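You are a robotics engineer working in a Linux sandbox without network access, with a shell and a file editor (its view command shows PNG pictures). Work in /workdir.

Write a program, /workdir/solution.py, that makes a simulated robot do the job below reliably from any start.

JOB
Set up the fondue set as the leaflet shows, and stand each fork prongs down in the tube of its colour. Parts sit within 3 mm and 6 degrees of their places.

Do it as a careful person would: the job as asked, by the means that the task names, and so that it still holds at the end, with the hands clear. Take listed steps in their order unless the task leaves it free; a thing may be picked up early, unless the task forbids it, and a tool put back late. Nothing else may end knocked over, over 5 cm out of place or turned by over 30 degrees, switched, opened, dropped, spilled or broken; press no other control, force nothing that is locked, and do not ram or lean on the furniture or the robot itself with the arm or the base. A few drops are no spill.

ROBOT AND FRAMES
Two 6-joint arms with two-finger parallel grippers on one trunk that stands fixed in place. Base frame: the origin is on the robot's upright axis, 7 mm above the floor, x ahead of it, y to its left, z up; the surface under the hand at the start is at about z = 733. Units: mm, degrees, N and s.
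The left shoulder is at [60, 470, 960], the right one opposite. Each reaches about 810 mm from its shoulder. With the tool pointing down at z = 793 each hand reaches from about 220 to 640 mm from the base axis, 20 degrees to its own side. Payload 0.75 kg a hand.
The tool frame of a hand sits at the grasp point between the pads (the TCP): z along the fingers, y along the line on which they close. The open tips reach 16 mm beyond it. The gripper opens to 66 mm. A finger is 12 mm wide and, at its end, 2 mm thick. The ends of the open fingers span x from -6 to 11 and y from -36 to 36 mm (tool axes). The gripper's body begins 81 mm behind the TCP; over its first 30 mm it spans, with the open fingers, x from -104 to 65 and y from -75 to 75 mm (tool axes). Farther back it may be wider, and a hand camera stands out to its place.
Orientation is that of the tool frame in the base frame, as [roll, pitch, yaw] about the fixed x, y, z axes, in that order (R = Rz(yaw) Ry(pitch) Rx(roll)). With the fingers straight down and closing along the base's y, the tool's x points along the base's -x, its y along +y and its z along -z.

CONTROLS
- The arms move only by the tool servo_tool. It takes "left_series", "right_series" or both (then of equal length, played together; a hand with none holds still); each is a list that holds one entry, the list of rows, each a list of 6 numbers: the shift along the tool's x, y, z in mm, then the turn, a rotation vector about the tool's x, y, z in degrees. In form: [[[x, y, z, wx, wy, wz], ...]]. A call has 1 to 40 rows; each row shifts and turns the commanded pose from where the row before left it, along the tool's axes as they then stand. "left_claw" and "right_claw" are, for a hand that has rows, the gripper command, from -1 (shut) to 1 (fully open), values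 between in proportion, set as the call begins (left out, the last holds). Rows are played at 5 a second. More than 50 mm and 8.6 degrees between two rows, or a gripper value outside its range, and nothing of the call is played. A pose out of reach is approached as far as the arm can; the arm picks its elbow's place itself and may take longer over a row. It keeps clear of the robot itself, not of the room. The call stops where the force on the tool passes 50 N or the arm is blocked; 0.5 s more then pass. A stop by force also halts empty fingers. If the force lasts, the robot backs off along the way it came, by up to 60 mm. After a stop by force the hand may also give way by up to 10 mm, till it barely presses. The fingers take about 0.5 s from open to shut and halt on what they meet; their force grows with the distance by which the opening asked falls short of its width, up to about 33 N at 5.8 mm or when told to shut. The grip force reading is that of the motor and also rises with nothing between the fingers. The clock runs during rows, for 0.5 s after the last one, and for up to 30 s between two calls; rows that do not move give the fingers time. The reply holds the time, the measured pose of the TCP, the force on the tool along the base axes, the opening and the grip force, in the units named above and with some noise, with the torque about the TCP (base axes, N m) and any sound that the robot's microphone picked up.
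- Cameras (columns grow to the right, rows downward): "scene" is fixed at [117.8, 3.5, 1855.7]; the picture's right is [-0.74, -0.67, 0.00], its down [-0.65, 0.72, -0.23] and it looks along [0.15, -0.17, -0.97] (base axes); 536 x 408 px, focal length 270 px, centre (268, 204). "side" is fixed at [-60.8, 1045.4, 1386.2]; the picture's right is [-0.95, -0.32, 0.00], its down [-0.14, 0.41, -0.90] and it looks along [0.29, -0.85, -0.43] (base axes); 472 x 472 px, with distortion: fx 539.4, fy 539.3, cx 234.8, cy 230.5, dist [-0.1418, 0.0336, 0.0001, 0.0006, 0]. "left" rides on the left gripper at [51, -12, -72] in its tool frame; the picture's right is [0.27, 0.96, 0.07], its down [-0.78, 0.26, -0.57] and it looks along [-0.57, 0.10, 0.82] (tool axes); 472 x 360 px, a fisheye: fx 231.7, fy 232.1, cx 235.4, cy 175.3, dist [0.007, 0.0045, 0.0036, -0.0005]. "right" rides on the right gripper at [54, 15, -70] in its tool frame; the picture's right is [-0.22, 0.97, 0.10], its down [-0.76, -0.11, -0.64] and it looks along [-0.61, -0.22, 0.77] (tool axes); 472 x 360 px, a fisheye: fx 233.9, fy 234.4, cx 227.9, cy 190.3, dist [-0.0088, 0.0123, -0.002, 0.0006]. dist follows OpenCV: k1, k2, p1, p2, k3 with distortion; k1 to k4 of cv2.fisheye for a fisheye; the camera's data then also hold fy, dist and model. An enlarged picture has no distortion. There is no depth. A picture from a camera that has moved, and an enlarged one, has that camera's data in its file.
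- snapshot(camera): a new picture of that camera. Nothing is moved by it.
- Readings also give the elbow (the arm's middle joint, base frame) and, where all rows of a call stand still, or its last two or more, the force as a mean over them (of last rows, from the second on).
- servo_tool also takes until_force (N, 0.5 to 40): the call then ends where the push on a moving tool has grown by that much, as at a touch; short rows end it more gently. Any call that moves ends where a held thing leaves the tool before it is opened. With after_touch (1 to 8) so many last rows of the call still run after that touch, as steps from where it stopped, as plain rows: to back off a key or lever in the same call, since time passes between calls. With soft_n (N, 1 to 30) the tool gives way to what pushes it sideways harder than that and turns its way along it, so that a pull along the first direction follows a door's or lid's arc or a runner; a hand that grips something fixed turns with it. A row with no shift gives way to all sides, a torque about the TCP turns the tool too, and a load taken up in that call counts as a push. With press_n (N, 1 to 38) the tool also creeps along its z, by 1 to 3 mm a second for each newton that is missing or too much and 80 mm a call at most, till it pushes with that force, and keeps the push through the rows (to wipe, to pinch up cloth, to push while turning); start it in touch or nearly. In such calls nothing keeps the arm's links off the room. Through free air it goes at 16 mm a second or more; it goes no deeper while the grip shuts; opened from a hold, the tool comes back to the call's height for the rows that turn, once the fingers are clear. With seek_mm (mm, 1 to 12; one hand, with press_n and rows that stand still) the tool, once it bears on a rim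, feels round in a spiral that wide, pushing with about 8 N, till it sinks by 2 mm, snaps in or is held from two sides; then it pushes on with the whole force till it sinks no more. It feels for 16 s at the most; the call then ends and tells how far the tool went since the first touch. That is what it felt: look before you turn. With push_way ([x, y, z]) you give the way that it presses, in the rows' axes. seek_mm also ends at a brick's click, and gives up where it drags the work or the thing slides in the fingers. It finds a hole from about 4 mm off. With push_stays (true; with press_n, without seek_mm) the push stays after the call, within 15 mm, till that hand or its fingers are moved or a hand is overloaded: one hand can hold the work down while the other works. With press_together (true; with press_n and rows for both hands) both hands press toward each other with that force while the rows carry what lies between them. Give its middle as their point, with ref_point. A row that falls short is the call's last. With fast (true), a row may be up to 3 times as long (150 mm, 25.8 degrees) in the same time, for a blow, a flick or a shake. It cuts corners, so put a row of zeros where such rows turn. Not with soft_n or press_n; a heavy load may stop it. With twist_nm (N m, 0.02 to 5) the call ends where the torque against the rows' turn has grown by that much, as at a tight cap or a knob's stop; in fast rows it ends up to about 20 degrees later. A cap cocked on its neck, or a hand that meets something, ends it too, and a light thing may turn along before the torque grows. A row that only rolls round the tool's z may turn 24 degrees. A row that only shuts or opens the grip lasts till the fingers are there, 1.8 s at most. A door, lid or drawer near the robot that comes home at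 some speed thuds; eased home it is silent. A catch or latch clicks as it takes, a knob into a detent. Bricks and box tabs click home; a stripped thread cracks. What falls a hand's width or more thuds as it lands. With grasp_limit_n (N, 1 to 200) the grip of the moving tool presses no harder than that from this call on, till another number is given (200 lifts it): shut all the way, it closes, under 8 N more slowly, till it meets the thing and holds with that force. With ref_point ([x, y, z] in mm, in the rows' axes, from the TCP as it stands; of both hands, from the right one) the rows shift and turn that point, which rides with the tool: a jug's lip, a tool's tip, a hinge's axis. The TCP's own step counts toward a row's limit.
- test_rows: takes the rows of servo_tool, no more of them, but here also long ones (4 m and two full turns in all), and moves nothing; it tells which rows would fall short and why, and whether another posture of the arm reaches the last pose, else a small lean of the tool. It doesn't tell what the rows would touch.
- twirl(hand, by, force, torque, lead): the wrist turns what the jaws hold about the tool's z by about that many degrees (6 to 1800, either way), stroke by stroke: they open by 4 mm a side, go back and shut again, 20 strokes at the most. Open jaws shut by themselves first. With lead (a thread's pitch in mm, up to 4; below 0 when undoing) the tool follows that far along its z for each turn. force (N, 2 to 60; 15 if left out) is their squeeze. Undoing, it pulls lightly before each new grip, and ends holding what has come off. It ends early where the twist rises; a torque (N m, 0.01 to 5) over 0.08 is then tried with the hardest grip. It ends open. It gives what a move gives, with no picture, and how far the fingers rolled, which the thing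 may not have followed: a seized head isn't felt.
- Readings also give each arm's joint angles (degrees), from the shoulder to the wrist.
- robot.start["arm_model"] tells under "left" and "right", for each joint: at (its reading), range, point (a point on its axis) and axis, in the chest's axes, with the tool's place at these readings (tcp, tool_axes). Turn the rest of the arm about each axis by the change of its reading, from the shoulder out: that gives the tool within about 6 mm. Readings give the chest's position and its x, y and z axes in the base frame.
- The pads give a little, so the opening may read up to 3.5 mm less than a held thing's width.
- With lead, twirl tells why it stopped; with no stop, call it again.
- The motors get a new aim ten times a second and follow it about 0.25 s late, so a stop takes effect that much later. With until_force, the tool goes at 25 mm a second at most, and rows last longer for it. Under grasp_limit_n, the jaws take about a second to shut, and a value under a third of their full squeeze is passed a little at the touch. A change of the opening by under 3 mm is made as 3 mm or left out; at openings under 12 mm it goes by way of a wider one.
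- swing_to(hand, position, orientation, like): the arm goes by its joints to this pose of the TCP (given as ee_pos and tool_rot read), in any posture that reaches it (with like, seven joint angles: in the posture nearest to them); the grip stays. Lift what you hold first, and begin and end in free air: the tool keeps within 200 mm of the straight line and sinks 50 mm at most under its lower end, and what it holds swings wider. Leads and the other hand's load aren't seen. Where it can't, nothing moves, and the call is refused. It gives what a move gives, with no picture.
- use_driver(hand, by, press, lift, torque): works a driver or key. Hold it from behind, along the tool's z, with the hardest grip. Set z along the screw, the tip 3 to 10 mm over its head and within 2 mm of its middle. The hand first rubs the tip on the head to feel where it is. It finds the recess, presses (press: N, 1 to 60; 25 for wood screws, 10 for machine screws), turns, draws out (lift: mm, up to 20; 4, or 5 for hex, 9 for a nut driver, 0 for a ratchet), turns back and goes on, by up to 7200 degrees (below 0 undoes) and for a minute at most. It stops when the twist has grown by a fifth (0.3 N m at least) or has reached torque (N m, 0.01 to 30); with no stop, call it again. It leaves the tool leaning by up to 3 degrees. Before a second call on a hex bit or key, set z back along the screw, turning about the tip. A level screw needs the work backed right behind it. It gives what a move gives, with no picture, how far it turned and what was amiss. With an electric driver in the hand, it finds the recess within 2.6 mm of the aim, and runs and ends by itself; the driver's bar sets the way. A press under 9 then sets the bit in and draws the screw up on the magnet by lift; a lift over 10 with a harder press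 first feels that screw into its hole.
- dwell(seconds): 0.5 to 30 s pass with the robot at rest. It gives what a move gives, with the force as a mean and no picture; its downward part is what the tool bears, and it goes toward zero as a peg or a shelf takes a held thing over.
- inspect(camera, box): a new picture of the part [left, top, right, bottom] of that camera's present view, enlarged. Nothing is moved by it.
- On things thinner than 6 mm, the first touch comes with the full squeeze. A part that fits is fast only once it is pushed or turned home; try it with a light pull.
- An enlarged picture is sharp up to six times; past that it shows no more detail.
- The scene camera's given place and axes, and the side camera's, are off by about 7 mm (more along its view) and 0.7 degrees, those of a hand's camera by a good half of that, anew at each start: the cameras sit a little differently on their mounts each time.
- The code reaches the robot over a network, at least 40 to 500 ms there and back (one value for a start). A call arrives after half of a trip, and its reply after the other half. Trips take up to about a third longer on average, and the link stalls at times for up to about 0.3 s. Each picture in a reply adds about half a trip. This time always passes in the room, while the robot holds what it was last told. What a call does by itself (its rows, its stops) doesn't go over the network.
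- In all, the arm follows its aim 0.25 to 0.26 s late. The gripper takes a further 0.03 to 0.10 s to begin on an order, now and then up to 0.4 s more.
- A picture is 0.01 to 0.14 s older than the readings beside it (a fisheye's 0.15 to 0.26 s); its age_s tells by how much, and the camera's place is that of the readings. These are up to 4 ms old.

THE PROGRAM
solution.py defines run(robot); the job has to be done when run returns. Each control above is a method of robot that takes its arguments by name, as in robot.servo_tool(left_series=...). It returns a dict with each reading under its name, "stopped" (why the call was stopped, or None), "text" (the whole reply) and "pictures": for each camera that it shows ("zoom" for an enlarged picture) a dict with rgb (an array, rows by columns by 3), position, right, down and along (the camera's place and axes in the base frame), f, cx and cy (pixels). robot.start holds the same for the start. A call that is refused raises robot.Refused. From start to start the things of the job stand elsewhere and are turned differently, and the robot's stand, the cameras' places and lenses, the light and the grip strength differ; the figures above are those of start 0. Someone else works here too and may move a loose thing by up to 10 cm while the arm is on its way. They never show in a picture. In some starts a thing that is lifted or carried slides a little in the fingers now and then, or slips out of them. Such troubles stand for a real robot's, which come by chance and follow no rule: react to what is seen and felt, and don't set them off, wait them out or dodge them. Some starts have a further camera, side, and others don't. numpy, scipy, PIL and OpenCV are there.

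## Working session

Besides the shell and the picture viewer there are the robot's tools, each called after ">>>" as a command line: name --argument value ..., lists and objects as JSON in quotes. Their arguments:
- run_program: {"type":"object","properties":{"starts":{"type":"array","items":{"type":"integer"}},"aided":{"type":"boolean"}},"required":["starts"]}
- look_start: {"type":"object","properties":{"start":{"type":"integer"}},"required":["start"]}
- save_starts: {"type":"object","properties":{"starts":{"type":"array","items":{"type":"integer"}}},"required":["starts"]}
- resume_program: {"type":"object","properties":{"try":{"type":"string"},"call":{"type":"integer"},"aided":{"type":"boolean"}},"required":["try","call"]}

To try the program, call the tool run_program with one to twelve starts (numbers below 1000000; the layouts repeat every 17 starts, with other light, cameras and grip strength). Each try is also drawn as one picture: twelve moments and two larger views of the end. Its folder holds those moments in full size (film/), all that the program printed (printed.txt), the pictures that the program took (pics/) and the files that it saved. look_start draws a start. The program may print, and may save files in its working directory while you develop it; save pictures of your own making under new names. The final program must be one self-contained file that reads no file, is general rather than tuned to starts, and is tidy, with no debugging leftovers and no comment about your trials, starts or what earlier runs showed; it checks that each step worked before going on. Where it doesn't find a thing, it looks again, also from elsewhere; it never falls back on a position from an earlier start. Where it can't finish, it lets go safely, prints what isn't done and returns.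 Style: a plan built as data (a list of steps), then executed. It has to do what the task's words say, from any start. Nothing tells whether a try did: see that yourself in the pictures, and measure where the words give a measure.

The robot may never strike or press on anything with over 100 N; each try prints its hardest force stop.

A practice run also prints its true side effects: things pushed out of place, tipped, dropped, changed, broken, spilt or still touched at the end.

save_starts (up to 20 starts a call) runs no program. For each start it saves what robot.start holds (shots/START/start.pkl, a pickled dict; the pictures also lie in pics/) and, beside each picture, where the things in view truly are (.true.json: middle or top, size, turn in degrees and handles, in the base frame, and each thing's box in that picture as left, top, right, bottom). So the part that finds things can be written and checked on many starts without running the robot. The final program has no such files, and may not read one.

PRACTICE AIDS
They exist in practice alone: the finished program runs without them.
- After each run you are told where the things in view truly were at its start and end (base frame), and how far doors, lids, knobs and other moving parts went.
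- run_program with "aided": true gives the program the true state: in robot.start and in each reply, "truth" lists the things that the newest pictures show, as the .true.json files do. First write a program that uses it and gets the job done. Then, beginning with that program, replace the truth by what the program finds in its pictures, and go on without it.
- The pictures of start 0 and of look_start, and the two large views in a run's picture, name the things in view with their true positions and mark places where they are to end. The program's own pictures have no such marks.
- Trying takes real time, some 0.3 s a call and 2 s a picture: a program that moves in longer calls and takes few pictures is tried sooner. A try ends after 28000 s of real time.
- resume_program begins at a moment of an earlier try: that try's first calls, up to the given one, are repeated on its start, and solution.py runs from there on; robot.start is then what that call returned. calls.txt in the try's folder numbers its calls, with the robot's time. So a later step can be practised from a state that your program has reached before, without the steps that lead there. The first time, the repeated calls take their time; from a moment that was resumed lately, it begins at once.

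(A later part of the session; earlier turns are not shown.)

```bash
cd /workdir && cat src/i_plan.py
```

```text
# ---------------------------------------------------------------------------
# Planning: grasps, places to set a thing down, routes and viewpoints
# ---------------------------------------------------------------------------

AMPLE = 45.0        # more room than this doesn't count
HOVER = 45.0        # how high over a grasp the hand comes and goes
RELEASE = 12.0      # how far the fingers open to let go
REACH = 703.0       # how far from a shoulder the slab's seat may lie
ELBOW_ROOM = 12.0   # how much more room the other arm is given than things are


def room(obstacles, points, radii=0.0):
    """For each row of points, the least room between them and the obstacles (shapes with their poses)."""
    spots, radii = points.reshape(-1, 3), np.broadcast_to(radii, points.shape[:-1]).ravel()
    least, columns = np.full(len(spots), AMPLE), np.ascontiguousarray(spots.T)
    for shape, place in obstacles:
        corners, near = apply(place, shape.corners), np.ones(len(spots), bool)
        for values, low, high in zip(columns, corners.min(0) - AMPLE, corners.max(0) + AMPLE):
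            near &= (values + radii > low) & (values - radii < high)
        if near.any():
            least[near] = np.minimum(least[near], shape.distance(apply(inverse(place), spots[near])) - radii[near])
    return least.reshape(points.shape[:-1]).min(-1)


def crowding(spare):
    return 2.5 * (1 - np.minimum(spare / 14, 1)) ** 2


def cheapest_few(costs, count):
    """The flat indices of the lowest costs, as far as these are finite."""
    return np.argsort(costs, None)[:min(count, np.isfinite(costs).sum())]


def carried(poses, points):
    """The points as they lie for each of the poses."""
    return points @ poses[:, :3, :3].transpose(0, 2, 1) + poses[:, None, :3, 3]


@dataclass
class Move:
    """One pick and place. The thing is gripped as if it were turned by spin, which leaves it as it was."""
    cost: float
    arm: Arm
    grasp: Grasp
    spin: np.ndarray
    spot: np.ndarray        # where it is set down for another grasp, if it can't go to its place at once
    track: tuple = ()       # the places that it passes, if it is dragged there


class Planner:
    def __init__(self, world):
        self.world = world
        self.ground = None
        self.snags = []     # the points to which fingers didn't get down

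    def mark_ground(self):
        """Notes the outline round the things as they first lie: within it there is surely table."""
        points = np.vstack([apply(inverse(self.world.table.pose) @ thing.pose, thing.kind.points)
                            for thing in self.world.others() if thing is not self.world.leaflet])
        self.ground = cv2.convexHull(points[:, :2].astype(np.float32))

    def obstacles(self, apart=None):
        return [(thing.shape, thing.pose) for thing in self.world.others(apart)]

    def clearance(self, arm, tools, opening, apart=None, load=None):
        """The room that the arm, with a load at its pose in the hand, has to things and to the table."""
        points, radii = hand_points(round(opening))
        if load:
            points = np.vstack([points, apply(load.local, load.kind.points)])
            radii = np.pad(radii, (0, len(load.kind.points)))
        points, links = carried(tools, points), arm.links_at(tools)
        things, other = self.obstacles(apart), self.world.other_arm(arm).claim()
        around = np.min([room(things + [(MOUNT, HERE)], points, radii), room(things, links, ARM_RADIUS),
                         room(other, points, radii + ELBOW_ROOM), room(other, links, ARM_RADIUS + ELBOW_ROOM)], 0)
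        return around, (points[..., 2] - radii).min(1) - self.world.table.pose[2, 3]

    @staticmethod
    def effort(arm, tools, rise, mass, slack=0.0):
        """The strain at poses of the tool and at a height over them; fingers that don't close level add to it."""
        low, high = arm.joints_for(tools), arm.joints_for(shift(z=rise) @ tools)
        return (np.maximum(strain(low, slack), strain(high, slack + 2))
                + burden(low, mass) + 15 * tools[..., 2, 1] ** 2)

    def grasp_costs(self, arm, thing, place, costs, rise=HOVER):
        """Adds to the cost of each grasp its cost at a place, in one row for each spin."""
        kind = thing.kind
        tools = place @ kind.turns[:, None] @ kind.grips
        costs = costs + self.effort(arm, tools, rise, kind.mass)
        for snag in self.snags:
            costs += 3 * (np.linalg.norm(tools[..., :3, :] @ [*TIPS, 1] - snag, axis=-1) < 12)
        costs[costs > np.sort(costs, 0)[:12][-1]] = np.inf
        openings = np.array([grasp.opening for grasp in kind.grasps])
        for opening in np.unique(openings):
            chosen = np.isfinite(costs) & (openings == opening)
            if chosen.any():
                around, over = self.clearance(arm, tools[chosen], opening, thing)
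                around = np.minimum(around, self.clearance(arm, shift(z=rise) @ tools[chosen], opening, thing)[0] - 5)
                points, radii = hand_points(round(opening))
                own = room([(kind.shape, place)], carried(tools[chosen], points), radii)
                costs[chosen] += np.where((around > 0.2) & (over > -2) & (own > 1),
                                          crowding(around) - 0.7 * np.minimum(over, 0), np.inf)
        return costs

    @staticmethod
    def blindness(arm, kind):
        """For each grasp, a cost for how little of the held part the hand's camera sees, and how nearly edge on."""
        places = np.linalg.inv(kind.grips)
        if kind.slender:
            return 25.0 * ~arm.faces(places[:, :3, 3])
        eye = arm.camera.local[:3, 3]
        shares = np.array([(arm.faces(points) & ~whole_fingers(round(grasp.width)).hides(points, eye)).mean()
                           for grasp, points in zip(kind.grasps, carried(places, thin_out(kind.points, 10)))])
        elevations = unit(carried(kind.grips, eye[None])[:, 0] - kind.points[:, 2].max() * UP)[:, 2]
        return 4 * (1 - shares / shares.max()) ** 2 + 7 * kind.level * np.maximum(1 - elevations / 0.42, 0) ** 2

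    def move_for(self, thing, target, rise, shunned=(), aside=False):
        """The best way to bring a thing to its target, or else aside, to a place from which that can be done."""
        kind, picks, puts, moves = thing.kind, {}, {}, []
        own = np.array([grasp.cost + 1.5 * sum(grasp is other for other in shunned) for grasp in kind.grasps])
        for arm in self.world.arms:
            picks[arm] = self.grasp_costs(arm, thing, thing.pose, own)
            puts[arm] = self.grasp_costs(arm, thing, target, self.blindness(arm, kind), rise).min(0)
            moves.append(self.cheapest(arm, kind, picks[arm] + (np.inf if aside else puts[arm])))
        if min(move.cost for move in moves) > 6:
            starts, ends = {arm: picks[arm].min(0) for arm in picks}, {arm: puts[arm] + own for arm in puts}
            lies_flat = kind.thin and thing.parent is self.world.table and thing.local[2, 3] < 4
            for spot in self.spots(thing, (starts, ends), 32 if lies_flat else 8):
                onward = 4 + self.onward_cost(thing, spot, ends)
                for arm, costs in picks.items():
                    usable = np.where(np.isfinite(starts[arm]), onward, np.inf)
                    downs = self.grasp_costs(arm, thing, shift(z=5 * kind.thin) @ spot, usable)
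                    moves.append(self.cheapest(arm, kind, costs + downs.min(0), spot))
                    if lies_flat and tilt_of(spot) > 3:
                        moves += itertools.islice(self.drags(arm, thing, spot, costs[:, None] + downs - RISKY), 1)
        best = min(moves, key=lambda move: move.cost)
        if np.isinf(best.cost):
            if thing.parent is self.world.table:
                thing.missed.append(thing.middle)
            raise Trouble(f"there is no way to grip the {thing.name} and to put it in its place")
        return best

    def onward_cost(self, thing, spot, ends):
        """The mean cost of taking a thing on from a spot, near which it will come to lie."""
        costs = [min(self.grasp_costs(arm, thing, shift(x, y) @ spot @ turn(2, yaw), ends[arm]).min() for arm in ends)
                 for x, y, yaw in ((0, 0, 0), (2, 2, 2), (-2, -2, 2), (2, -2, -2), (-2, 2, -2))]
        return np.minimum(costs, costs[0] + 15).mean()

    @staticmethod
    def raised(kind, grasp):
        """A grasp of a flat, round thing, turned about the far edge until the near one is well off the table."""
        x, y, _ = apply(grasp.at, TIPS)
        hinge = turn(2, math.degrees(math.atan2(y, x))) @ shift(kind.points[:, 0].min())
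        return hinge @ turn(1, -16) @ inverse(hinge) @ grasp.at

    def drags(self, arm, thing, spot, costs):
        """The ways, best first, to drag a raised thing to where it is propped up; costs are for each pair of spins."""
        kind = thing.kind
        firsts, lasts = (place @ kind.turns[:, None] @ kind.grips for place in (thing.pose, spot))
        ways, heights = lasts - firsts[:, None], lasts[..., 2, :3] @ TIPS + lasts[..., 2, 3]
        costs = costs + np.linalg.norm(ways[..., 3], axis=-1) / 80 + 2 * np.linalg.norm(ways[..., 1], axis=-1) ** 2
        costs[:, (heights < spot[2, 3] + 1) | [grasp.firm for grasp in kind.grasps]] = np.inf
        for bow, index in itertools.product((0, 60, -60, 130, -130), cheapest_few(costs, 6)):
            first, last, k = np.unravel_index(index, costs.shape)
            grasp, start, place = kind.grasps[k], thing.pose @ kind.turns[first], spot @ kind.turns[last]
            end = flat(*place[:2, 3], start[2, 3], yaw_of(place))
            track = (shift(*bow * unit(np.cross((end - start)[:3, 3], UP))) @ blend(start, end, 0.5), end)
            corners = np.array([start, *track]) @ self.raised(kind, grasp)
            tools = np.array([blend(a, b, share) for a, b in zip(corners, corners[1:]) for share in np.r_[1:9] / 8])
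            if (arm.allows(arm.joints_for(tools)).all()
                    and room(self.obstacles(thing), carried(tools @ inverse(grasp.at), kind.points[::4])).min() > 3
                    and self.clearance(arm, tools, grasp.width, thing)[0].min() > 3):
                yield Move(costs[first, last, k] + abs(bow) / 60, arm, grasp, kind.turns[first], place, track)

    def slab_move(self):
        """A move that slides the slab nearer, if it lies beyond reach."""
        slab, arms = self.world.slab, self.world.arms
        places = np.array([HERE, *(polar(45, angle) for angle in range(0, 360, 10))]) @ slab.pose
        reaches = np.min([np.linalg.norm((places @ SEAT - arm.shoulder)[:, :2, 3], axis=1) for arm in arms], 0)
        if reaches[0] < REACH:
            return None
        around = [(thing.shape, thing.pose) for thing in self.world.others(slab) if thing.parent is not slab]
        spot = places[np.argmin(reaches / 10 + crowding(room(around, carried(places, SLAB.points))))]
        return self.slide_for(slab, spot)

    def slide_for(self, thing, spot):
        """The best way, if there is one, to slide a thing to a spot that is close by."""
        own = np.array([grasp.cost for grasp in thing.kind.grasps])
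        best = min((self.cheapest(arm, thing.kind, self.grasp_costs(arm, thing, thing.pose, own), spot)
                    for arm in self.world.arms), key=lambda move: move.cost)
        return best if np.isfinite(best.cost) else None

    @staticmethod
    def cheapest(arm, kind, costs, spot=None):
        spin, k = np.unravel_index(costs.argmin(), costs.shape)
        return Move(costs[spin, k], arm, kind.grasps[k], kind.turns[spin], spot)

    def flat_places(self, thing, width):
        """Poses in which a thing lies on the table."""
        kind, rest, corners = thing.kind, thing.rest, self.ground[:, 0]
        period, middle = kind.period if tilt_of(rest) < 45 else 360, apply(rest, kind.shape.middle)
        grid = map(np.arange, corners.min(0), corners.max(0), (15 if width > 50 else 25, 25))
        return [self.world.table.pose @ flat(x, y, 0, yaw) @ shift(*-middle[:2]) @ rest
                for x, y in itertools.product(*grid)
                if cv2.pointPolygonTest(self.ground, (float(x), float(y)), True) > 0.12 * width + 8
                for yaw in np.arange(0, period or 1, 20)]

    @staticmethod
    def propped_places(kind, width, prop, corner):
        """Poses in which a thin round thing leans on a block's edge or corner, so that fingers can reach below it."""
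        (*extent, height), radius, outline, places = corner, width / 2, kind.points[:, :2], []
        for middle in itertools.product(range(-240, 241, 10), repeat=2):
            if 13 < radius - norm(np.maximum(np.abs(middle) - extent, 0)) < 36:
                borne = outline[(np.abs(outline + middle) < extent).all(1)]
                x, y = -unit(borne.mean(0))
                slope = height / (radius - (borne @ (x, y)).max())
                at = flat(*middle, radius * slope, math.degrees(math.atan2(y, x))) @ turn(1, math.degrees(slope))
                places += [prop.pose @ at @ turn(2, yaw) for yaw in np.arange(0, kind.period, 12)]
        return places

    def free_places(self, thing):
        """Poses in which a thing can be set down, and a cost for how tight or awkward each one is."""
        world, kind, corners, found = self.world, thing.kind, self.ground[:, 0], []
        width, points = np.ptp(apply(thing.rest, kind.points)[:, :2], axis=0).min(), thin_out(kind.points, 15)
        inward = unit(np.diff(corners, axis=0, append=corners[:1])[:, ::-1] * [-1, 1])
        choices = [(self.flat_places(thing, width), None, RISKY * kind.thin)]
        choices += [(self.propped_places(kind, width, prop, corner), prop, cost)
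                    for prop, corner, cost in ((world.slab, SLAB_CORNER, 0), (world.block, BLOCK_CORNER, 6))
                    if kind.thin and prop.located]
        if thing is world.ring and world.rest.located:
            choices.append(([world.rest.pose @ flat(0, 0, 12, yaw) for yaw in range(0, 120, 12)], world.rest, -1))
        for choice, prop, cost in choices:
            beside = [(other.shape, other.pose) for other in world.others(thing) if other is not prop] + [(MOUNT, HERE)]
            for places in np.array_split(np.reshape(choice, (-1, 4, 4)), len(choice) // 500 + 1):
                outlines = carried(places, points)
                overhang = ((corners * inward).sum(1) - outlines[..., :2] @ inward.T).max((1, 2), initial=0)
                space = room(beside, outlines)
                if prop:
                    space = np.minimum(space, room(self.obstacles(thing), outlines + 20 * UP))
                costs = cost + 2 * (1 - space / AMPLE) ** 2 + (overhang / 35) ** 2
                keep = (space > 12) & (overhang < 0.3 * width + 4)
                found.append((places[keep], costs[keep]))
        return [np.concatenate(column) for column in zip(*found)]

    def spots(self, thing, moves, count):
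        """Free places that promise easy moves, each move given as the costs of the grasps for each arm."""
        kind, (places, bounds) = thing.kind, self.free_places(thing)
        grips = kind.turns[:, None] @ kind.grips
        lying = thing.rest @ grips
        spins, grasps = np.nonzero((lying[..., 2, 2] < -0.3) & (np.abs(lying[..., 2, 1]) < 0.1))
        for move in moves:
            least = np.full(len(places), np.inf)
            for arm, costs in move.items():
                usable = np.isin(grasps, cheapest_few(costs, 16))
                for spin, grasp in zip(spins[usable], grasps[usable]):
                    efforts = self.effort(arm, places @ grips[spin, grasp], HOVER, kind.mass)
                    least = np.minimum(least, costs[grasp] + efforts)
            bounds += least

        def rule_out(place, distance):
            ways = np.linalg.norm(places - place, axis=1)
            bounds[ways[:, 3] + 41 * np.linalg.norm(ways[:, :3], axis=1) < distance] = np.inf

        for place in thing.pose @ kind.turns:
            rule_out(place, 10)
        chosen = []
        while len(chosen) < count and np.isfinite(bounds).any():
            chosen.append(places[bounds.argmin()])
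            rule_out(chosen[-1], 45)
        return chosen

    def place_for(self, arm, places, rise, costs=0.0):
        """The place, among these, to which the hand best brings what it holds."""
        tools = places @ inverse(arm.held.local)
        costs = costs + self.effort(arm, tools, rise, arm.held.kind.mass, 4)
        best = cheapest_few(costs, 80)
        if len(best):
            around, over = self.clearance(arm, tools[best], min(arm.opening + RELEASE, WIDEST), arm.held)
            costs = np.where((around > -3) & (over > -14), costs[best] + crowding(around) - np.minimum(over, 0) / 3,
                             np.inf)
            if np.isfinite(costs.min()):
                return places[best[costs.argmin()]]
        raise Trouble(f"the {arm.held.name} can't be put down the way it is held")

    def hoist(self, arm):
        """The corners of the way on which a hand lifts what it has just gripped. If that is nearly
        too much for the shoulder, the hand is drawn in as soon as the load is off its support."""
        start, thing = arm.hand.pose, arm.held
        low = shift(z=12) @ start
        draws = np.array([shift(*polar(-distance, arm.joints[0] + angle)[:3, 3])
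                          for distance in (15, 30, 40) for angle in (0, -25, 25, -50, 50)])
        spare = np.minimum(*[self.clearance(arm, (HERE + share * (draws - HERE)) @ low, arm.opening, thing, thing)[0]
                             for share in (0.5, 1)])
        costs = burden(arm.joints_for(draws @ low), arm.mass) + np.linalg.norm(draws[:, :3, 3], axis=1) / 25
        costs += np.where(spare > 4, crowding(spare), np.inf)
        if costs.min() > burden(arm.joints, arm.mass):
            return [shift(z=HOVER) @ start]
        draw = draws[costs.argmin()]
        return [low, draw @ low, draw @ shift(z=HOVER) @ start]

    @staticmethod
    def ways(arm, goal, shares):
        """Rows of poses from the hand to the goal: by the joints, or for a level load turning about the upright."""
        start = arm.hand.pose
        path = arm.joints + shares[:, None] * (arm.joints_for(goal) - arm.joints)
        found = [np.array([arm.tool_at(q) for q in path])]
        if arm.held and arm.held.kind.level:
            x, y, z = (np.array([start[:3, 3], goal[:3, 3]]) - arm.shoulder[:3, 3]).T
            first, last = np.c_[np.hypot(x, y), np.degrees(np.arctan2(y, x)), z]
            twist = yaw_of(goal @ inverse(start))
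            for angle in (twist - math.copysign(360, twist), twist):
                found.insert(0, np.array([
                    pose((arm.shoulder @ polar(*(first + share * (last - first))))[:3, 3],
                         (turn(2, share * angle) @ blend(start, turn(2, -twist) @ goal, share))[:3, :3])
                    for share in shares]))
        return found

    def doubt(self, arm):
        """By how many millimetres the hand may be off against the things."""
        return math.sqrt(np.trace(self.world.belief.doubt(arm.hand, self.world.slab)[:3, :3]))

    def route(self, arm, goal):
        """Joint readings, one for each row, that lead the hand and its load to the goal with room to spare."""
        steps, wanted, tried = np.linspace(0, 1, 31), min(20 + 1.5 * self.doubt(arm), AMPLE - 1), []
        timings = [t ** 2 * (3 - 2 * t) for t in (steps, np.clip(1.6 * steps - 0.35, 0, 1))]
        for way in (way for shares in timings for way in self.ways(arm, goal, shares)):
            outward = unit((way[:, :3, 3] - arm.shoulder[:3, 3]) * [1, 1, 0])
            for rise, draw in sorted(itertools.product((0, 25, 55, 95, 150, 220, 300), (0, 60, 140)), key=sum):
                tools = way.copy()
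                tools[:, :3, 3] += np.sin(np.pi * steps)[:, None] * (rise * UP - draw * outward)
                path = arm.joints_for(tools)
                if not arm.allows(path).all() or np.abs(np.diff(path, axis=0)).max() > 30:
                    continue
                spare = np.minimum(*self.clearance(arm, tools, max(arm.opening, arm.claw), arm.held, arm.held))
                away = np.linalg.norm(tools[:, None, :3, 3] - tools[[0, -1], :3, 3], axis=2)
                need = np.minimum((spare[[0, -1]] - 1.5 + 0.25 * away).min(1), wanted)
                if (spare >= need).all():
                    return self.paced(arm, tools, path)
                tried.append(((spare - np.minimum(need, 6)).min(), len(tried), tools, path))
        if not tried or max(tried)[0] < 0:
            raise NoWay(f"the {arm.side} arm finds no free way")
        return self.paced(arm, *max(tried)[2:])

    @staticmethod
    def paced(arm, tools, path):
        gaps = np.array([gap(a, b) for a, b in zip(tools, tools[1:])])
        efforts = np.max([gaps[:, 0], 5.5 * gaps[:, 1], 4.5 * np.abs(np.diff(path, axis=0)).max(1)], 0) / arm.pace
        marks = np.r_[0, np.cumsum(efforts + 1e-6)]
        return np.transpose([np.interp(eased(int(marks[-1]) + 1) * marks[-1], marks, q) for q in path.T])

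    def viewpoints(self, arm, points, distances, seen_from=(), apart=None, along=np.zeros(3)):
        """Poses of the hand from which its camera sees the points. The best come first: those that are
        unlike the ones it has had, and that look along a given line."""
        aim = shift(*points.mean(0))
        tools = np.array([aim @ turn(2, heading) @ turn(1, 180 - lean) @ turn(2, roll) @ shift(20, 0, -distance)
                          for lean in (10, 25, 40, 55, 68) for heading in range(0, 360, 20)
                          for roll in range(-120, 121, 40) for distance in distances])
        joints = arm.joints_for(tools)
        costs = strain(joints) + burden(joints, 0) + np.abs(joints - arm.joints).max(1) / 150
        costs += np.linalg.norm(tools[:, :3, 3] - aim[:3, 3], axis=1) / 150
        costs += 8 * (1 - abs(tools[:, :3, 2] @ along)) ** 2
        for other in seen_from:
            costs += 4 * np.exp(-np.linalg.norm((joints - other) * [1, 1, 1, 1, 1.5, 0.6], axis=1) / 50)
        best = cheapest_few(costs, 150)
        if not len(best):
            return []
        spare = np.minimum(*self.clearance(arm, shift(z=-1.5 * self.doubt(arm)) @ tools[best], arm.claw))
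        best, obstacles = best[spare > 30][:60], self.obstacles(apart) + self.world.other_arm(arm).body()
        for k in best:
            eye = (tools[k] @ arm.camera.local)[:3, 3]
            hidden = [shape.hides(apply(inverse(at), points), apply(inverse(at), eye)) for shape, at in obstacles]
            costs[k] += 8 * np.any(hidden, 0).mean()
        return tools[best[np.argsort(costs[best])]]
```

```bash
cd /workdir && cat src/c_parts.py src/f_top.py
```

```text
# ---------------------------------------------------------------------------
# The parts of the set: their shapes, and the ways to grip them
# ---------------------------------------------------------------------------

HERE = np.eye(4)
FINGER_TIP, FINGER_MIDDLE, FINGER_HALF = 16.0, 3.0, 5.7
TIPS = np.array([FINGER_MIDDLE, 0, FINGER_TIP])
WIDEST = 66.0
RISKY = 20.0        # the cost of lifting a thing that may well slip


@dataclass
class Grasp:
    """The tool's pose in the part's frame, the width gripped, and the opening that passes over it."""
    at: np.ndarray
    width: float
    opening: float
    cost: float
    firm: bool = True


def pinches(point, closing, down, width, opening, depth, leans, cost=0.0):
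    """Grasps of a point that lean from the direction down, with the finger tips so deep beyond it."""
    found = []
    for y, lean in itertools.product((unit(closing), -unit(closing)), leans):
        slant = math.radians(min(abs(lean), 35))
        inset = (depth - FINGER_HALF * math.sin(slant)) / math.cos(slant)
        frame = pose(point, np.c_[np.cross(y, down), y, down])
        at = frame @ turn(1, lean) @ shift(-FINGER_MIDDLE, 0, inset - FINGER_TIP)
        found.append(Grasp(at, width, opening, cost + (lean / 40) ** 2))
    return found


def all_round(grasps, angles):
    return [replace(grasp, at=turn(2, angle) @ grasp.at) for angle in angles for grasp in grasps]


@dataclass
class Kind:
    name: str
    shape: Shape
    rests: tuple = (HERE,)      # the poses in which it lies on a table
    period: float = 360.0       # the turn about its z that leaves it as it was
    mass: float = 0.0
    level: bool = True          # whether it is carried without being tipped
    anchor: tuple = (0, 0, 0)   # the point by which it is searched for
    slender: bool = False       # whether it is guided by a look at its foot, and may end turned any way
    has_handle: bool = False    # whether it is round but for a handle
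    lookalikes: tuple = ()      # steps that leave most of its outline as it was
    thin: bool = False          # whether it is hard to grip where it lies flat
    variants: tuple = ()        # other shapes that it may show in the same pose
    grasps: list = field(default_factory=list)

    def __post_init__(self):
        self.points = self.shape.surface(5.0)
        self.sole = 0.85 * self.points[self.points[:, 2] < 1.5]
        self.grips = np.array([grasp.at for grasp in self.grasps])
        pitch = self.period if self.period and not self.slender else 15
        self.turns = np.array([turn(2, angle) for angle in np.arange(0, 360, pitch)])


def twists(angles):
    return tuple(np.array([0, 0, 0, 0, 0, angle]) for angle in angles)


def rises(heights):
    return tuple(np.array([0, 0, height, 0, 0, 0]) for height in heights)


def burner_handle(z):
    return (Block((-2.8, -50.3, z - 1.5), (2.8, -34, z + 1.5), fillet=0.01),
            Block((-5.7, -88, z - 5.1), (5.7, -50.3, z + 5.1), fillet=2))


def fork_shape(angle):
    """A fork whose prongs are turned by this angle against the faces of its handle."""
    long, at = ((0, 4), (1, 5), (2, 6), (3, 7)), turn(2, angle)
    return Shape(Block((-6, -6, 180), (6, 6, 205), fillet=2), Block((-6, -6, 125), (6, 6, 180), fillet=2),
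                 Round(HERE, 38, 125, 2, edges="flank bottom"),
                 Wedge((30, -4, 4, -0.9, 0.9), (40, -2, 2, -0.9, 0.9), long, at),
                 Wedge((26, -1.5, 1.5, -0.9, 0.9), (30, -1.5, 1.5, -0.9, 0.9), ((0, 1), (2, 3)), at),
                 *[Wedge((0, 3.2, 3.5, -0.9, 0.9), (30, 1.25, 4, -0.9, 0.9), (*long, (1, 2)), at @ turn(2, half))
                   for half in (0, 180)], clarity=0.82)


def ring_pinches():
    """Grasps across the ring's band. Firm ones reach below it. Where it lies flat, only the fingers' tips
    can bite, with one corner if they lean, and that corner is brought onto the x axis."""
    firm, weak = (pinches((64, 0, 2.5), X_AXIS, -UP, 28, 42, depth, FAR_LEANS) for depth in (8, 3.9))
    return firm + [replace(g, at=turn(2, np.clip(12 * g.at[1, 2], -4, 4)) @ g.at, cost=RISKY + 10 * g.cost, firm=False)
                   for g in weak]


X_AXIS, Y_AXIS = np.eye(3)[:2]
LEANS = (-40, -30, -20, -10, 0, 10, 20, 30, 40)
HANDLE_TWISTS = twists((-12, -8, -4, 4, 8, 12))
FAR_LEANS = (-56, -47, -38, -27, -14, 0, 14, 27, 38, 47, 56)
SLAB_CORNER, BLOCK_CORNER = (140, 90, 15), (62, 26, 25)
SEAT = shift(-45, 0, 15)
SOCKETS = [SEAT @ polar(66, angle) for angle in (90, 210, 330)]
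TUBES = [shift(112, y, 15) for y in (-66, -22, 22, 66)]
BLOCK_HOLES = [shift(x, 0, 5) for x in (-42, 0, 42)]
FLOOR = shift(z=2)      # of the seat, the sockets and the tubes
POT_HANDLE = shift(-70, 0, 49.6) @ turn(1, -84.4)
POT_WALL = turn(1, 3.6)[:3, :3]

SLAB = Kind("slab", Shape(
    Block((-140, -90, 0), SLAB_CORNER),
    Round(SEAT, 0, 6.3, 39, bore=35, edges="bore"), Round(SEAT, 6.3, 8, 39, bore=36.5, edges="top bore"),
    *[Round(at, 0, 23.9, 10, bore=6.3, edges="bore flank") for at in SOCKETS],
    *[Round(at, 23.9, 25, 10, bore=7.5, edges="top bore") for at in SOCKETS],
    *[Round(at, 0, 58, 7.8, bore=4.8, edges="flank") for at in TUBES],
    *[Round(at, 58, 70, 9.2, bore=4.8, edges="bottom flank bore") for at in TUBES],
    *[Round(at, 70, 72, 9.2, bore=7, edges="top bore") for at in TUBES]),
    grasps=[grasp for at, angle in itertools.product(SOCKETS, range(0, 180, 20))
            for grasp in pinches(apply(at, 15 * UP), turn(2, angle)[:3, 0], -UP, 20, 32, 7, LEANS,
                                 norm(at[:2, 3]) / 20)])

CUP = Kind("burner cup", Shape(
    Round(HERE, 1, 22, 34, bore=31.1), Round(HERE, 0, 4, 33, edges=""), *burner_handle(14.4)),
    mass=0.03, has_handle=True, lookalikes=HANDLE_TWISTS,
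    grasps=pinches((0, -64, 14.4), X_AXIS, -UP, 11.4, 26, 9, LEANS)
    + all_round(pinches((32, 0, 17), X_AXIS, -UP, 4, 18, 6, LEANS, 1.0), range(-30, 211, 30)))

TIN = Kind("fuel tin", Shape(Round(HERE, 0, 28, 29.25), Round(HERE, 27, 28, 27.05, edges="top")),
           period=0, mass=0.03, grasps=pinches((0, 0, 25), Y_AXIS, -UP, 59, WIDEST, 4.5, LEANS))

COVER = Kind("burner cover", Shape(
    Round(HERE, 0, 15, 34, bore=13), *[Round(polar(22, a), 14, 15, 3.35, edges="top") for a in range(0, 360, 45)],
    *burner_handle(9.5)),
    mass=0.02, has_handle=True, lookalikes=HANDLE_TWISTS,
    grasps=pinches((0, -64, 9.5), X_AXIS, -UP, 11.4, 26, 7.5, LEANS)
    + all_round(pinches((22.8, 0, 13), X_AXIS, -UP, 22, 33, 2.5, LEANS, 2.0), range(-45, 226, 45)))

LEG = Kind("stove leg", Shape(
    Round(HERE, 0, 80, 6), Round(HERE, 80, 87, 3.4, edges="flank"), Round(HERE, 87, 89, 3.4, 1.3, edges="top flank")),
    rests=(HERE, shift(z=6) @ turn(1, 90) @ shift(z=-44)), period=0, mass=0.02, level=False,
    anchor=(0, 0, 40), lookalikes=rises(range(-20, 11, 3)),
    grasps=pinches((0, 0, 68), Y_AXIS, -UP, 12, 26, 7, (-65, -50, -40, -30, -20, 20, 30, 40, 50, 65))
    + pinches((0, 0, 66), Y_AXIS, -X_AXIS, 12, 26, 4.5, (-45, -35, 35, 45), 2.0)
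    + [grasp for z in (20, 40, 60) for grasp in pinches((0, 0, z), Y_AXIS, -X_AXIS, 12, 24, 4.5, (-12, 0, 12), 40.0)])

SHANK = np.array([polar(4.6, 137 * k, k)[:3, 3] for k in range(20, 76)])     # points of a leg
PIN = np.outer(range(82, 90), UP)
END_FOR_END = shift(z=80) @ turn(0, 180)    # leaves a leg as it was, but for its pin

RING = Kind("iron ring", Shape(
    Round(HERE, 0, 5, 78, bore=50), *[Round(polar(66, a), 4, 5, 4, edges="top") for a in (90, 210, 330)]),
    period=120, mass=0.13, lookalikes=twists(range(-58, 60, 4)), thin=True,
    grasps=all_round(ring_pinches(), (-15, 15, 45, 75)))

POT = Kind("caquelon", Shape(
    Round(HERE, 0, 7.3, 57, 60.7, edges="bottom flank"),
    Round(HERE, 7.3, 29, 60.7, 71.8, bore=61.5, edges="flank top"),
    Round(HERE, 29, 63.6, 71.8, 74, bore=70.9, edges="top bore flank"),
    Round(POT_HANDLE, 3, 22.3, 5.9, edges="flank"), Round(POT_HANDLE, 22.3, 82.8, 8.9)),
    mass=0.21, has_handle=True, lookalikes=HANDLE_TWISTS,
    grasps=all_round(pinches((71.9, 0, 54), POT_WALL @ X_AXIS, POT_WALL @ -UP, 3, 24, 10, FAR_LEANS),
                     range(-135, 136, 15)))

FORK = Kind("fork", fork_shape(0), rests=(shift(z=6) @ turn(1, -90) @ shift(z=-102.5),), period=90, mass=0.01,
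            level=False, anchor=(0, 0, 192.5), slender=True, variants=(fork_shape(90),),
            grasps=pinches((0, 0, 158), Y_AXIS, -X_AXIS, 12, 24, 4.3, range(-40, 41, 8))
            + pinches((0, 0, 150), Y_AXIS, -X_AXIS, 12, 22, 2, range(-30, 31, 10), 2.0))

CAP = np.outer(range(184, 203, 2), UP)      # points of a fork's coloured end

BLOCK = Kind("leg block", Shape(Block((-62, -26, 0), BLOCK_CORNER)), period=180)

REST = Kind("wooden rest", Shape(
    Block((-40, -75, 0), (-30, 75, 12)), Block((30, -75, 0), (40, 75, 12)), Block((-30, -7, 0), (30, 7, 5))),
    period=180)

LEAFLET = Kind("leaflet", Shape(Block((-210, 0, -2), (210, 297, 0), turn(0, 62), fillet=0.01),
                                Block((59, 13, 0), (166, 82, 0.1), turn(0, 62), fillet=0.01)))

# The forks' caps and the tubes' collars against grey, as logarithms: red over green, and yellow over blue.
COLOURS = {"red": (0.74, 0.5), "yellow": (0.04, 0.76), "green": (-0.45, 0.12), "blue": (-0.29, -0.52)}


# ---------------------------------------------------------------------------
# The table from above: where each kind of thing may lie
# ---------------------------------------------------------------------------

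AREA = np.array([[130.0, -740.0], [820.0, 600.0]])      # the part of the table that the arms reach
NEAR_EDGE = 215.0                                       # nearer than this there is hardly any table
DOWNWARD = turn(0, 180)


def tile_boxes(picture, height):
    """Boxes of the overhead picture that cover the table at about a pixel per millimetre."""
    grid = np.stack(np.meshgrid(*(np.arange(a, b + 1, 30) for a, b in AREA.T), [height]), -1).reshape(-1, 3)
    seen, whole = apply(inverse(camera_pose(picture)), grid), Image(picture)
    pixels = whole.pixels(seen)
    pixels = pixels[whole.contains(pixels, 0)]
    size = whole.size * max(1 / 5.5, whole.f / np.median(seen[:, 2]))
    low, high = pixels.min(0), pixels.max(0)
    counts = np.ceil((high - low - 0.06 * size) / (0.94 * size)).astype(int)
    corners = itertools.product(*map(np.linspace, low, high - size, counts))
    return [[*map(float, corner), *map(float, corner + size)] for corner in map(np.array, corners)
            if (np.abs(pixels - corner - size / 2) < 0.47 * size).all(1).any()]


def join_tiles(whole, tiles, eye, height):
    """One picture from the place of the camera that looks straight down."""
    f, (x, y) = eye[2, 3] - height, eye[:2, 3]
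    cx, cy = x - AREA[0, 0], AREA[1, 1] - y
    size = (int(AREA[1, 0] - AREA[0, 0]) + 360, int(AREA[1, 1] - AREA[0, 1]))
    turned = pose(rotation=eye[:3, :3].T @ DOWNWARD[:3, :3])
    rays = turned[:3, :3] @ np.linalg.inv([[f, 0, cx - 0.5], [0, f, cy - 0.5], [0, 0, 1]])
    total = np.full((size[1], size[0], 4), 1e-9, np.float32)
    for picture in [whole, *tiles]:
        rows, columns = (np.minimum(np.arange(n), np.arange(n)[::-1]) for n in picture["rgb"].shape[:2])
        weight = np.clip((np.minimum.outer(rows, columns) - 1) / 12, 0, 1) * (1e-4 if picture is whole else 1)
        lens = np.array([[picture["f"], 0, picture["cx"] - 0.5], [0, picture["f"], picture["cy"] - 0.5], [0, 0, 1]])
        layers = np.dstack([picture["rgb"] * weight[..., None], weight]).astype(np.float32)
        total += cv2.warpPerspective(layers, lens @ rays, size, flags=cv2.INTER_LINEAR | cv2.WARP_INVERSE_MAP)
    rgb = np.clip(total[..., :3] / total[..., 3:] + 0.5, 0, 255).astype(np.uint8)
    return Image(dict(rgb=rgb, f=f, cx=cx, cy=cy), turned)


class TopSearch:
    """Slides and turns the level edges of a shape over the table, each at its own height."""

    def __init__(self, image):
        self.image, self.maps = image, edge_maps(image.smooth(0.9), 2)
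        self.corner = shift(AREA[0, 0], AREA[1, 1]) @ DOWNWARD
        self.size = tuple(((AREA[1] - AREA[0] + [100, 0]) // 2).astype(int).tolist())
        self.cells = apply(self.corner, np.stack(np.meshgrid(*map(np.arange, self.size), [0]), -1)[:, :, 0] * 2)

    def level_maps(self, table, height):
        plane = (table @ shift(z=height) @ self.corner)[:3, [0, 1, 3]] * [2, 2, 1]
        lens = np.c_[np.eye(2) * self.image.f, self.image.centre] / 2
        warp, size = np.r_[lens, [UP]] @ plane, (self.size[0] + 80, self.size[1])
        return [cv2.warpPerspective(m, warp, size, flags=cv2.INTER_LINEAR | cv2.WARP_INVERSE_MAP) for m in self.maps]

    @staticmethod
    def template(shape, rest):
        """The level edges that show from above; short edges get more than their share of the points."""
        back = inverse(rest)
        eyes = [apply(back, polar(r, a, 5000)[:3, 3]) for r, a in ((1, 0), (900, 10), (900, 130), (900, 250))]
        points, tangents, numbers = shape.outline(eyes[0], 1.5)
        keep = ~np.any([shape.hides(points, eye) for eye in eyes], 0) & (np.abs(tangents @ rest[2, :3]) < 0.3)
        shares = np.cumsum(keep / np.sqrt(np.bincount(numbers)[numbers]))
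        chosen = np.searchsorted(shares, spread(keep.sum(), 2.0) * shares[-1])
        return apply(rest, points[chosen]), tangents[chosen] @ rest[:3, :3].T

    def candidates(self, table, shape, anchor, rest, yaws, weights, count):
        """The best poses on the table (given in the picture's axes), with a weight for each place of the anchor."""
        points, tangents = self.template(shape, rest)
        levels = np.round(points[:, 2] / 7)
        groups = [(levels == n, self.level_maps(table, points[levels == n, 2].mean())) for n in np.unique(levels)]
        anchor = apply(rest, anchor)
        best, best_yaw = np.zeros(weights.shape, np.float32), np.zeros(weights.shape)
        for yaw in yaws:
            spin = (DOWNWARD @ turn(2, yaw))[:3, :3]
            pixels, normals = (points - anchor) @ spin[:2].T, tangents @ spin[[1, 0]].T * [-1, 1]
            response = sum(match_edges(maps, pixels[g], normals[g], 0, self.size) * np.float32(g.mean())
                           for g, maps in groups)
            best_yaw[response > best] = yaw
            best = np.maximum(best, response)
        return [flat(*self.cells[peak], best_yaw[peak]) @ shift(*-anchor[:2]) @ rest
                for peak, value in peaks(best * weights, count, 5) if value > 0.1]


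def chroma(tones):
    return np.stack([tones[..., 0] - tones[..., 1], (tones[..., 0] + tones[..., 1]) / 2 - tones[..., 2]], -1)


def likeness(tones, grey, colour):
    """From 0 to 1, how much more these tones resemble a colour than the other colours, wood or grey."""
    references = np.array([COLOURS[colour], *(v for k, v in COLOURS.items() if k != colour), (0.18, 0.4), (0, 0)])
    distances = ((chroma(tones - grey)[..., None, :] - references) ** 2).sum(-1)
    shares = np.exp((distances.min(-1, keepdims=True) - distances) / 0.06)
    return shares[..., 0] / shares.sum(-1)
```

```bash
cd /workdir && cat src/e_belief.py src/d_view.py
```

```text
# ---------------------------------------------------------------------------
# What is believed about every pose, and how surely
# ---------------------------------------------------------------------------

class Belief:
    """A Kalman filter over small corrections to all frames."""

    def __init__(self):
        self.mean, self.covariance = np.zeros(0), np.zeros((0, 0))

    def allot(self, count):
        first = len(self.mean)
        self.mean, self.covariance = np.pad(self.mean, (0, count)), np.pad(self.covariance, (0, count))
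        return slice(first, first + count)

    def fade(self, index, covariance, keep=0.0):
        """Keeps this share of what is known about these corrections; the rest is drawn anew."""
        self.mean[index] *= keep
        self.covariance[index, :] *= keep
        self.covariance[:, index] *= keep
        self.covariance[index, index] += (1 - keep ** 2) * covariance

    @staticmethod
    def link(frame, other):
        """How the corrections move a frame against another, along the axes of the first."""
        return adjoint(inverse(frame.pose)) @ (frame.slopes() - other.slopes())

    def doubt(self, frame, other):
        link = self.link(frame, other)
        return link @ self.covariance @ link.T

    def absorb(self, frame, other, at, information, pull=np.zeros(6)):
        """Takes in a measurement which says that the frame has the pose at in the other frame."""
        prior = self.mean.copy()
        for _ in range(3):
            link = self.link(frame, other)
            off = unstep(inverse(other.pose @ at) @ frame.pose) + link @ (prior - self.mean)
            spill = self.covariance @ link.T
            gain = spill @ np.linalg.inv(np.eye(6) + information @ link @ spill)
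            self.mean = prior + gain @ (pull - information @ off)
        self.covariance -= gain @ information @ spill.T
        self.covariance = (self.covariance + self.covariance.T) / 2


class Frame:
    """A pose within a parent frame (or the base frame), with its correction in the belief."""

    def __init__(self, belief, parent=None, local=HERE, covariance=np.zeros((6, 6))):
        self.belief, self.index = belief, belief.allot(6)
        self.put(parent, local, covariance)

    def put(self, parent, local, covariance):
        self.parent, self.nominal = parent, local
        self.belief.fade(self.index, covariance)

    def loosen(self, covariance):
        carry = adjoint(step(self.belief.mean[self.index] / 2))
        self.belief.covariance[self.index, self.index] += carry @ covariance @ carry.T

    @property
    def local(self):
        return self.nominal @ step(self.belief.mean[self.index])

    @property
    def pose(self):
        return self.parent.pose @ self.local if self.parent else self.local

    def slopes(self):
        slopes = self.parent.slopes() if self.parent else np.zeros((6, len(self.belief.mean)))
        slopes[:, self.index] += adjoint(self.pose @ step(-self.belief.mean[self.index] / 2))
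        return slopes


class Thing(Frame):
    """A part or an obstacle. It has no parent for as long as its place isn't known."""

    def __init__(self, belief, kind, colour=None):
        super().__init__(belief)
        self.kind, self.colour = kind, colour
        self.name = f"{colour} {kind.name}" if colour else kind.name
        self.seated = False
        self.shortfall = 0.0    # by how many millimetres of edges it last failed to be seen from above
        self.faded = False      # whether that has grown much since it was seen in its place from near by
        self.missed = []        # the places at which it was sought in vain

    def misses_at(self, place):
        return sum(norm(apply(place, self.shape.middle) - spot) < 12 for spot in self.missed)

    def lose(self):
        self.missed, self.parent, self.seated = [self.middle], None, False

    @property
    def located(self):
        return self.parent.located if isinstance(self.parent, Thing) else self.parent is not None

    @property
    def shape(self):
        return self.kind.shape

    @property
    def rest(self):
        """The way of lying on a table that is nearest to its pose."""
        return min(self.kind.rests, key=lambda rest: abs(tilt_of(rest) - tilt_of(self.pose)))

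    @property
    def middle(self):
        return apply(self.pose, self.shape.middle)


# ---------------------------------------------------------------------------
# Pictures: projecting edges into them and measuring where the edges lie
# ---------------------------------------------------------------------------

def camera_pose(picture):
    axes = np.c_[picture["right"], picture["down"], picture["along"]]
    u, _, v = np.linalg.svd(axes)
    return pose(picture["position"], u @ v)


class Image:
    """A picture without distortion; its axes may be turned against those of its camera."""

    def __init__(self, picture, turned=np.eye(4)):
        self.rgb = np.ascontiguousarray(picture["rgb"])
        self.f = float(picture["f"])
        self.centre = np.array([picture["cx"], picture["cy"]], float) - 0.5
        self.turned = turned
        self.size = np.array(self.rgb.shape[1::-1])
        self.tones = np.log(self.rgb.astype(np.float32) + 30)
        self.blurred = {}

    def smooth(self, sigma):
        if sigma not in self.blurred:
            self.blurred[sigma] = cv2.GaussianBlur(self.tones, (0, 0), sigma)
        return self.blurred[sigma]

    def maps(self):
        return edge_maps(self.smooth(0.8), 1)

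    def pixels(self, points):
        return points[..., :2] / np.maximum(points[..., 2:], 1e-3) * self.f + self.centre

    def contains(self, pixels, border=2):
        return ((pixels >= border) & (pixels <= self.size - 1 - border)).all(-1)

    def colours(self, points):
        pixels = self.pixels(points)
        x, y = np.round(pixels[self.contains(pixels)]).astype(int).T
        return self.tones[y, x]

    def normals(self, points, tangents):
        """Unit normals of the projected edges, and the pixels that a millimetre of edge covers."""
        along = (tangents[:, :2] - points[:, :2] / points[:, 2:] * tangents[:, 2:]) / points[:, 2:] * self.f
        length = np.linalg.norm(along, axis=1)
        return np.c_[-along[:, 1], along[:, 0]] / np.maximum(length, 1e-9)[:, None], length

    def edges_across(self, pixels, normals, reach, blur, keep=4):
        """The offsets along each normal at which edges lie, and their strengths from 0 to 1."""
        stride = max(0.5, 0.6 * blur)
        offsets = np.arange(-math.ceil(reach / stride) - 2, math.ceil(reach / stride) + 3) * stride
        tangents = np.c_[normals[:, 1], -normals[:, 0]]
        line = pixels[:, None] + offsets[None, :, None] * normals[:, None]
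        side = 1.2 * blur * tangents[:, None]
        strips = [cv2.remap(self.smooth(blur), (line + k * side).astype(np.float32), None, cv2.INTER_CUBIC,
                            borderMode=cv2.BORDER_REPLICATE) for k in (-1, 0, 1)]
        across = np.linalg.norm(np.gradient(sum(strips) / 3, stride, axis=1), axis=2)
        along = np.linalg.norm(strips[2] - strips[0], axis=2) / (2.4 * blur)
        before, here, after = across[:, :-2], across[:, 1:-1], across[:, 2:]
        contrast = (np.maximum(here - 1.5 * along[:, 1:-1], 0) * math.hypot(blur, 0.8)) ** 2
        strength = contrast / (contrast + 0.05 ** 2) * (0.7 + 0.3 * contrast / (contrast + 0.2 ** 2))
        strength *= (here > before) & (here >= after) & self.contains(line[:, 1:-1], 1)
        peak = offsets[1:-1] + stride * 0.5 * (before - after) / np.minimum(before - 2 * here + after, -1e-9)
        best = np.argsort(-strength * np.exp(-0.5 * (offsets[1:-1] / reach) ** 2), axis=1)[:, :keep]
        strength = np.take_along_axis(strength, best, 1)
        return np.where(strength > 0, np.take_along_axis(peak, best, 1), 0), strength


DIRECTIONS = 12     # of edges
SEEN = 0.38         # the share of its edges by which a thing counts as seen


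def edge_maps(tones, slack):
    """For each edge direction, how well each pixel serves as such an edge, at half the picture's size."""
    gx, gy = cv2.Scharr(tones, -1, 1, 0, scale=1 / 32), cv2.Scharr(tones, -1, 0, 1, scale=1 / 32)
    xx, yy, xy = (sum(cv2.split(product)) for product in (gx * gx, gy * gy, gx * gy))
    power = np.hypot(xx - yy, 2 * xy)
    angle = 0.5 * np.arctan2(2 * xy, xx - yy)
    ridge = power / (cv2.dilate(power, np.ones((3, 3))) + 1e-9)
    strength = 255 * power / (power + 0.04 ** 2) * ridge
    kernel = cv2.getStructuringElement(cv2.MORPH_ELLIPSE, (2 * slack + 1,) * 2)
    maps = []
    for k in range(DIRECTIONS):
        fit = np.cos(angle - np.float32(k * np.pi / DIRECTIONS)) ** 2
        fit *= fit * fit
        single = cv2.dilate((strength * fit * fit).astype(np.uint8), kernel)
        maps.append(cv2.GaussianBlur(single, (0, 0), 1.2)[::2, ::2].astype(np.uint16))
    return maps


def match_edges(maps, pixels, normals, low, size):
    """The mean edge response of at most 250 points, shifted from low on in steps of two pixels."""
    total = np.zeros(size[::-1], np.uint16)
    bins = np.round(np.arctan2(normals[:, 1], normals[:, 0]) / np.pi * DIRECTIONS).astype(int) % DIRECTIONS
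    height, width = maps[0].shape
    for (x, y), k in zip(np.round((pixels + low) / 2).astype(int).tolist(), bins.tolist()):
        x0, y0, x1, y1 = max(x, 0), max(y, 0), min(x + size[0], width), min(y + size[1], height)
        if x0 < x1 and y0 < y1:
            total[y0 - y:y1 - y, x0 - x:x1 - x] += maps[k][y0:y1, x0:x1]
    return total.astype(np.float32) / (255 * max(len(pixels), 1))


def peaks(response, count, radius):
    """The highest cells of a map that lie this far apart, each with its value."""
    found = []
    for _ in range(count):
        row, column = map(int, np.unravel_index(response.argmax(), response.shape))
        found.append(((row, column), float(response[row, column])))
        cv2.circle(response, (column, row), radius, -1.0, -1)
    return found


def some(count, most):
    return np.unique(np.linspace(0, count - 1, min(count, most)).astype(int))


@dataclass
class Fit:
    """A shape's pose in the axes of a picture, and what the edges tell about a step from there."""
    at: np.ndarray
    score: float = 0.0
    length: float = 0.0
    information: np.ndarray = None
    pull: np.ndarray = None
    needed: float = SEEN

    @property
    def good(self):
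        return self.score > self.needed

    @property
    def hidden(self):
        """Whether too little of the shape would show to tell anything."""
        return self.length < 40


class Sighting:
    """One shape in one picture, behind the shapes that may hide it (each with its pose and a margin)."""

    def __init__(self, image, shape, screens=()):
        self.image, self.shape, self.screens = image, shape, screens

    def scale(self, at):
        """Pixels per millimetre."""
        return self.image.f / max(apply(at, self.shape.middle)[2], 60.0)

    def in_view(self, at, points):
        """The indices of those points of the shape that lie in the picture and behind nothing else."""
        seen = apply(at, points)
        keep = np.flatnonzero((seen[:, 2] > 15) & self.image.contains(self.image.pixels(seen)))
        for shape, place, margin in self.screens:
            back = inverse(place)
            keep = keep[~shape.hides(apply(back, seen[keep]), back[:3, 3], margin)]
        return keep

    def edges(self, at, pitch=4.0):
        """The visible edge points, their tangents, edge numbers, and the share of pitch that each covers."""
        eye, spacing = inverse(at)[:3, 3], pitch / self.scale(at)
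        points, tangents, numbers = self.shape.outline(eye, spacing)
        keep = self.in_view(at, points)
        keep = keep[~self.shape.hides(points[keep], eye)]
        stretch = self.image.normals(apply(at, points[keep]), tangents[keep] @ at[:3, :3].T)[1]
        return points[keep], tangents[keep], numbers[keep], np.minimum(1, stretch * spacing / pitch)

    def slopes(self, at, points, tangents):
        """The edge points' pixels and normals, and how a step of the shape moves them along the normals."""
        seen = apply(at, points)
        normals = self.image.normals(seen, tangents @ at[:3, :3].T)[0]
        slope = np.c_[normals, -(normals * seen[:, :2]).sum(1) / seen[:, 2]] * self.image.f / seen[:, 2:] @ at[:3, :3]
        return self.image.pixels(seen), normals, np.c_[slope, np.radians(np.cross(points, slope))]

    def fit(self, expected, covariance, tries=5):
        """The best fit among the poses that the covariance allows."""
        points, tangents, _, cover = self.edges(expected, 8.0)
        if cover.sum() < 5:
            return Fit(expected)
        slopes = self.slopes(expected, points, tangents)[2]
        doubt = float(np.sqrt(np.percentile(((slopes @ covariance) * slopes).sum(1), 98)))
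        if doubt < 2.5:
            return self.settle(expected, expected, covariance, doubt + 0.7)
        starts = self.guesses(expected, covariance, points[cover > 0.4], tangents[cover > 0.4],
                              tries if doubt < 25 else 2 * tries)
        fits = [self.settle(start, expected, covariance, 3.5) for start in starts]
        surprise = [self.surprise(fit, expected, covariance) for fit in fits]
        return max(zip(fits, surprise), key=lambda pair: pair[0].score - 0.003 * pair[1])[0]

    @staticmethod
    def surprise(fit, expected, covariance):
        off = unstep(inverse(expected) @ fit.at)
        return float(off @ np.linalg.solve(covariance + 0.1 ** 2 * np.eye(6), off))

    def guesses(self, expected, covariance, points, tangents, keep):
        """Poses drawn from the covariance, each slid over the picture to where its edges match best."""
        if len(points) < 5:
            return [expected]
        chosen = some(len(points), 160)
        points, tangents, image = points[chosen], tangents[chosen], self.image
        middle = points[np.argmin(np.linalg.norm(points - points.mean(0), axis=1))]
        seen = apply(expected, middle)
        across = np.c_[np.eye(2), -seen[:2] / seen[2]] * image.f / seen[2] @ expected[:3, :3]
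        moves = np.c_[across, np.radians(np.cross(middle, across))]
        spot = moves @ covariance @ moves.T + 2.0 * np.eye(2)
        gain = covariance @ moves.T @ np.linalg.inv(spot)
        values, vectors = np.linalg.eigh(covariance - gain @ moves @ covariance)
        root = vectors * np.sqrt(np.maximum(values, 0))
        bend = np.sqrt(np.percentile(((self.slopes(expected, points, tangents)[2] @ root) ** 2).sum(1), 90))
        draws = np.random.default_rng(0).normal(size=(int(np.clip(2 * bend ** 2, 1, 150)), 6))
        draws[0] = 0
        reach = 2 * np.ceil(np.clip(1.7 * np.sqrt(np.diag(spot)), 2, 90)).astype(int)
        shifts = np.stack(np.meshgrid(*(np.arange(-r, r + 1, 2) for r in reach)), -1)
        penalty = 0.004 * ((shifts @ np.linalg.inv(spot)) * shifts).sum(-1)
        found = []
        for draw in draws:
            at = expected @ step(root @ draw)
            pixels, normals, _ = self.slopes(at, points, tangents)
            response = match_edges(image.maps, pixels, normals, -reach, tuple(reach + 1)) - penalty
            for peak, value in peaks(response, 4, 3):
                found.append((value - 0.002 * draw @ draw, at, image.pixels(apply(at, middle)) + shifts[peak]))
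        starts, traces = [], []
        for _, at, aim in sorted(found, key=lambda entry: -entry[0])[:4 * keep]:
            for _ in range(3):
                at = at @ step(gain @ (aim - image.pixels(apply(at, middle))))
            pixels, normals, _ = self.slopes(at, points, tangents)
            if all(np.percentile(np.abs(((pixels - other) * normals).sum(1)), 80) > 2.5 for other in traces):
                starts.append(at)
                traces.append(pixels)
        return starts[:keep]

    def settle(self, at, expected, covariance, slack):
        """Draws the shape onto the edges near it, with a tolerance in pixels that shrinks by rounds."""
        finest = max(0.9, 0.25 * self.scale(at))
        rounds = [s for s in slack * 0.65 ** np.arange(6) if s > 1.1 * finest] + [finest] * 2
        for sigma in rounds:
            points, tangents, numbers, cover = self.edges(at)
            if cover.sum() < 8:
                return Fit(at)
            pixels, normals, slopes = self.slopes(at, points, tangents)
            offsets, strength = self.image.edges_across(pixels, normals, 2.5 * sigma + 1, 0.8)
            back, move = unstep(inverse(at) @ expected), np.zeros(6)
            for _ in range(4):
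                near = strength * np.exp(-0.5 * ((offsets - (slopes @ move)[:, None]) / sigma) ** 2)
                shares = near / (near.sum(1, keepdims=True) + 0.15) * cover[:, None]
                # The points of one edge share its errors, so a long edge counts for less than their sum.
                crowd = np.bincount(numbers, shares.sum(1))[numbers]
                weights = shares / ((0.6 * sigma) ** 2 + crowd * (0.25 * finest) ** 2)[:, None]
                information = slopes.T @ (slopes * weights.sum(1)[:, None])
                pull = slopes.T @ (weights * offsets).sum(1)
                move = back + covariance @ np.linalg.solve(np.eye(6) + information @ covariance,
                                                           pull - information @ back)
            at = at @ step(move)
        score = float(near.max(1) @ cover / cover.sum()) / self.shape.clarity
        return Fit(at, score, 4.0 * cover.sum() / self.scale(at), information, pull - information @ move)
```

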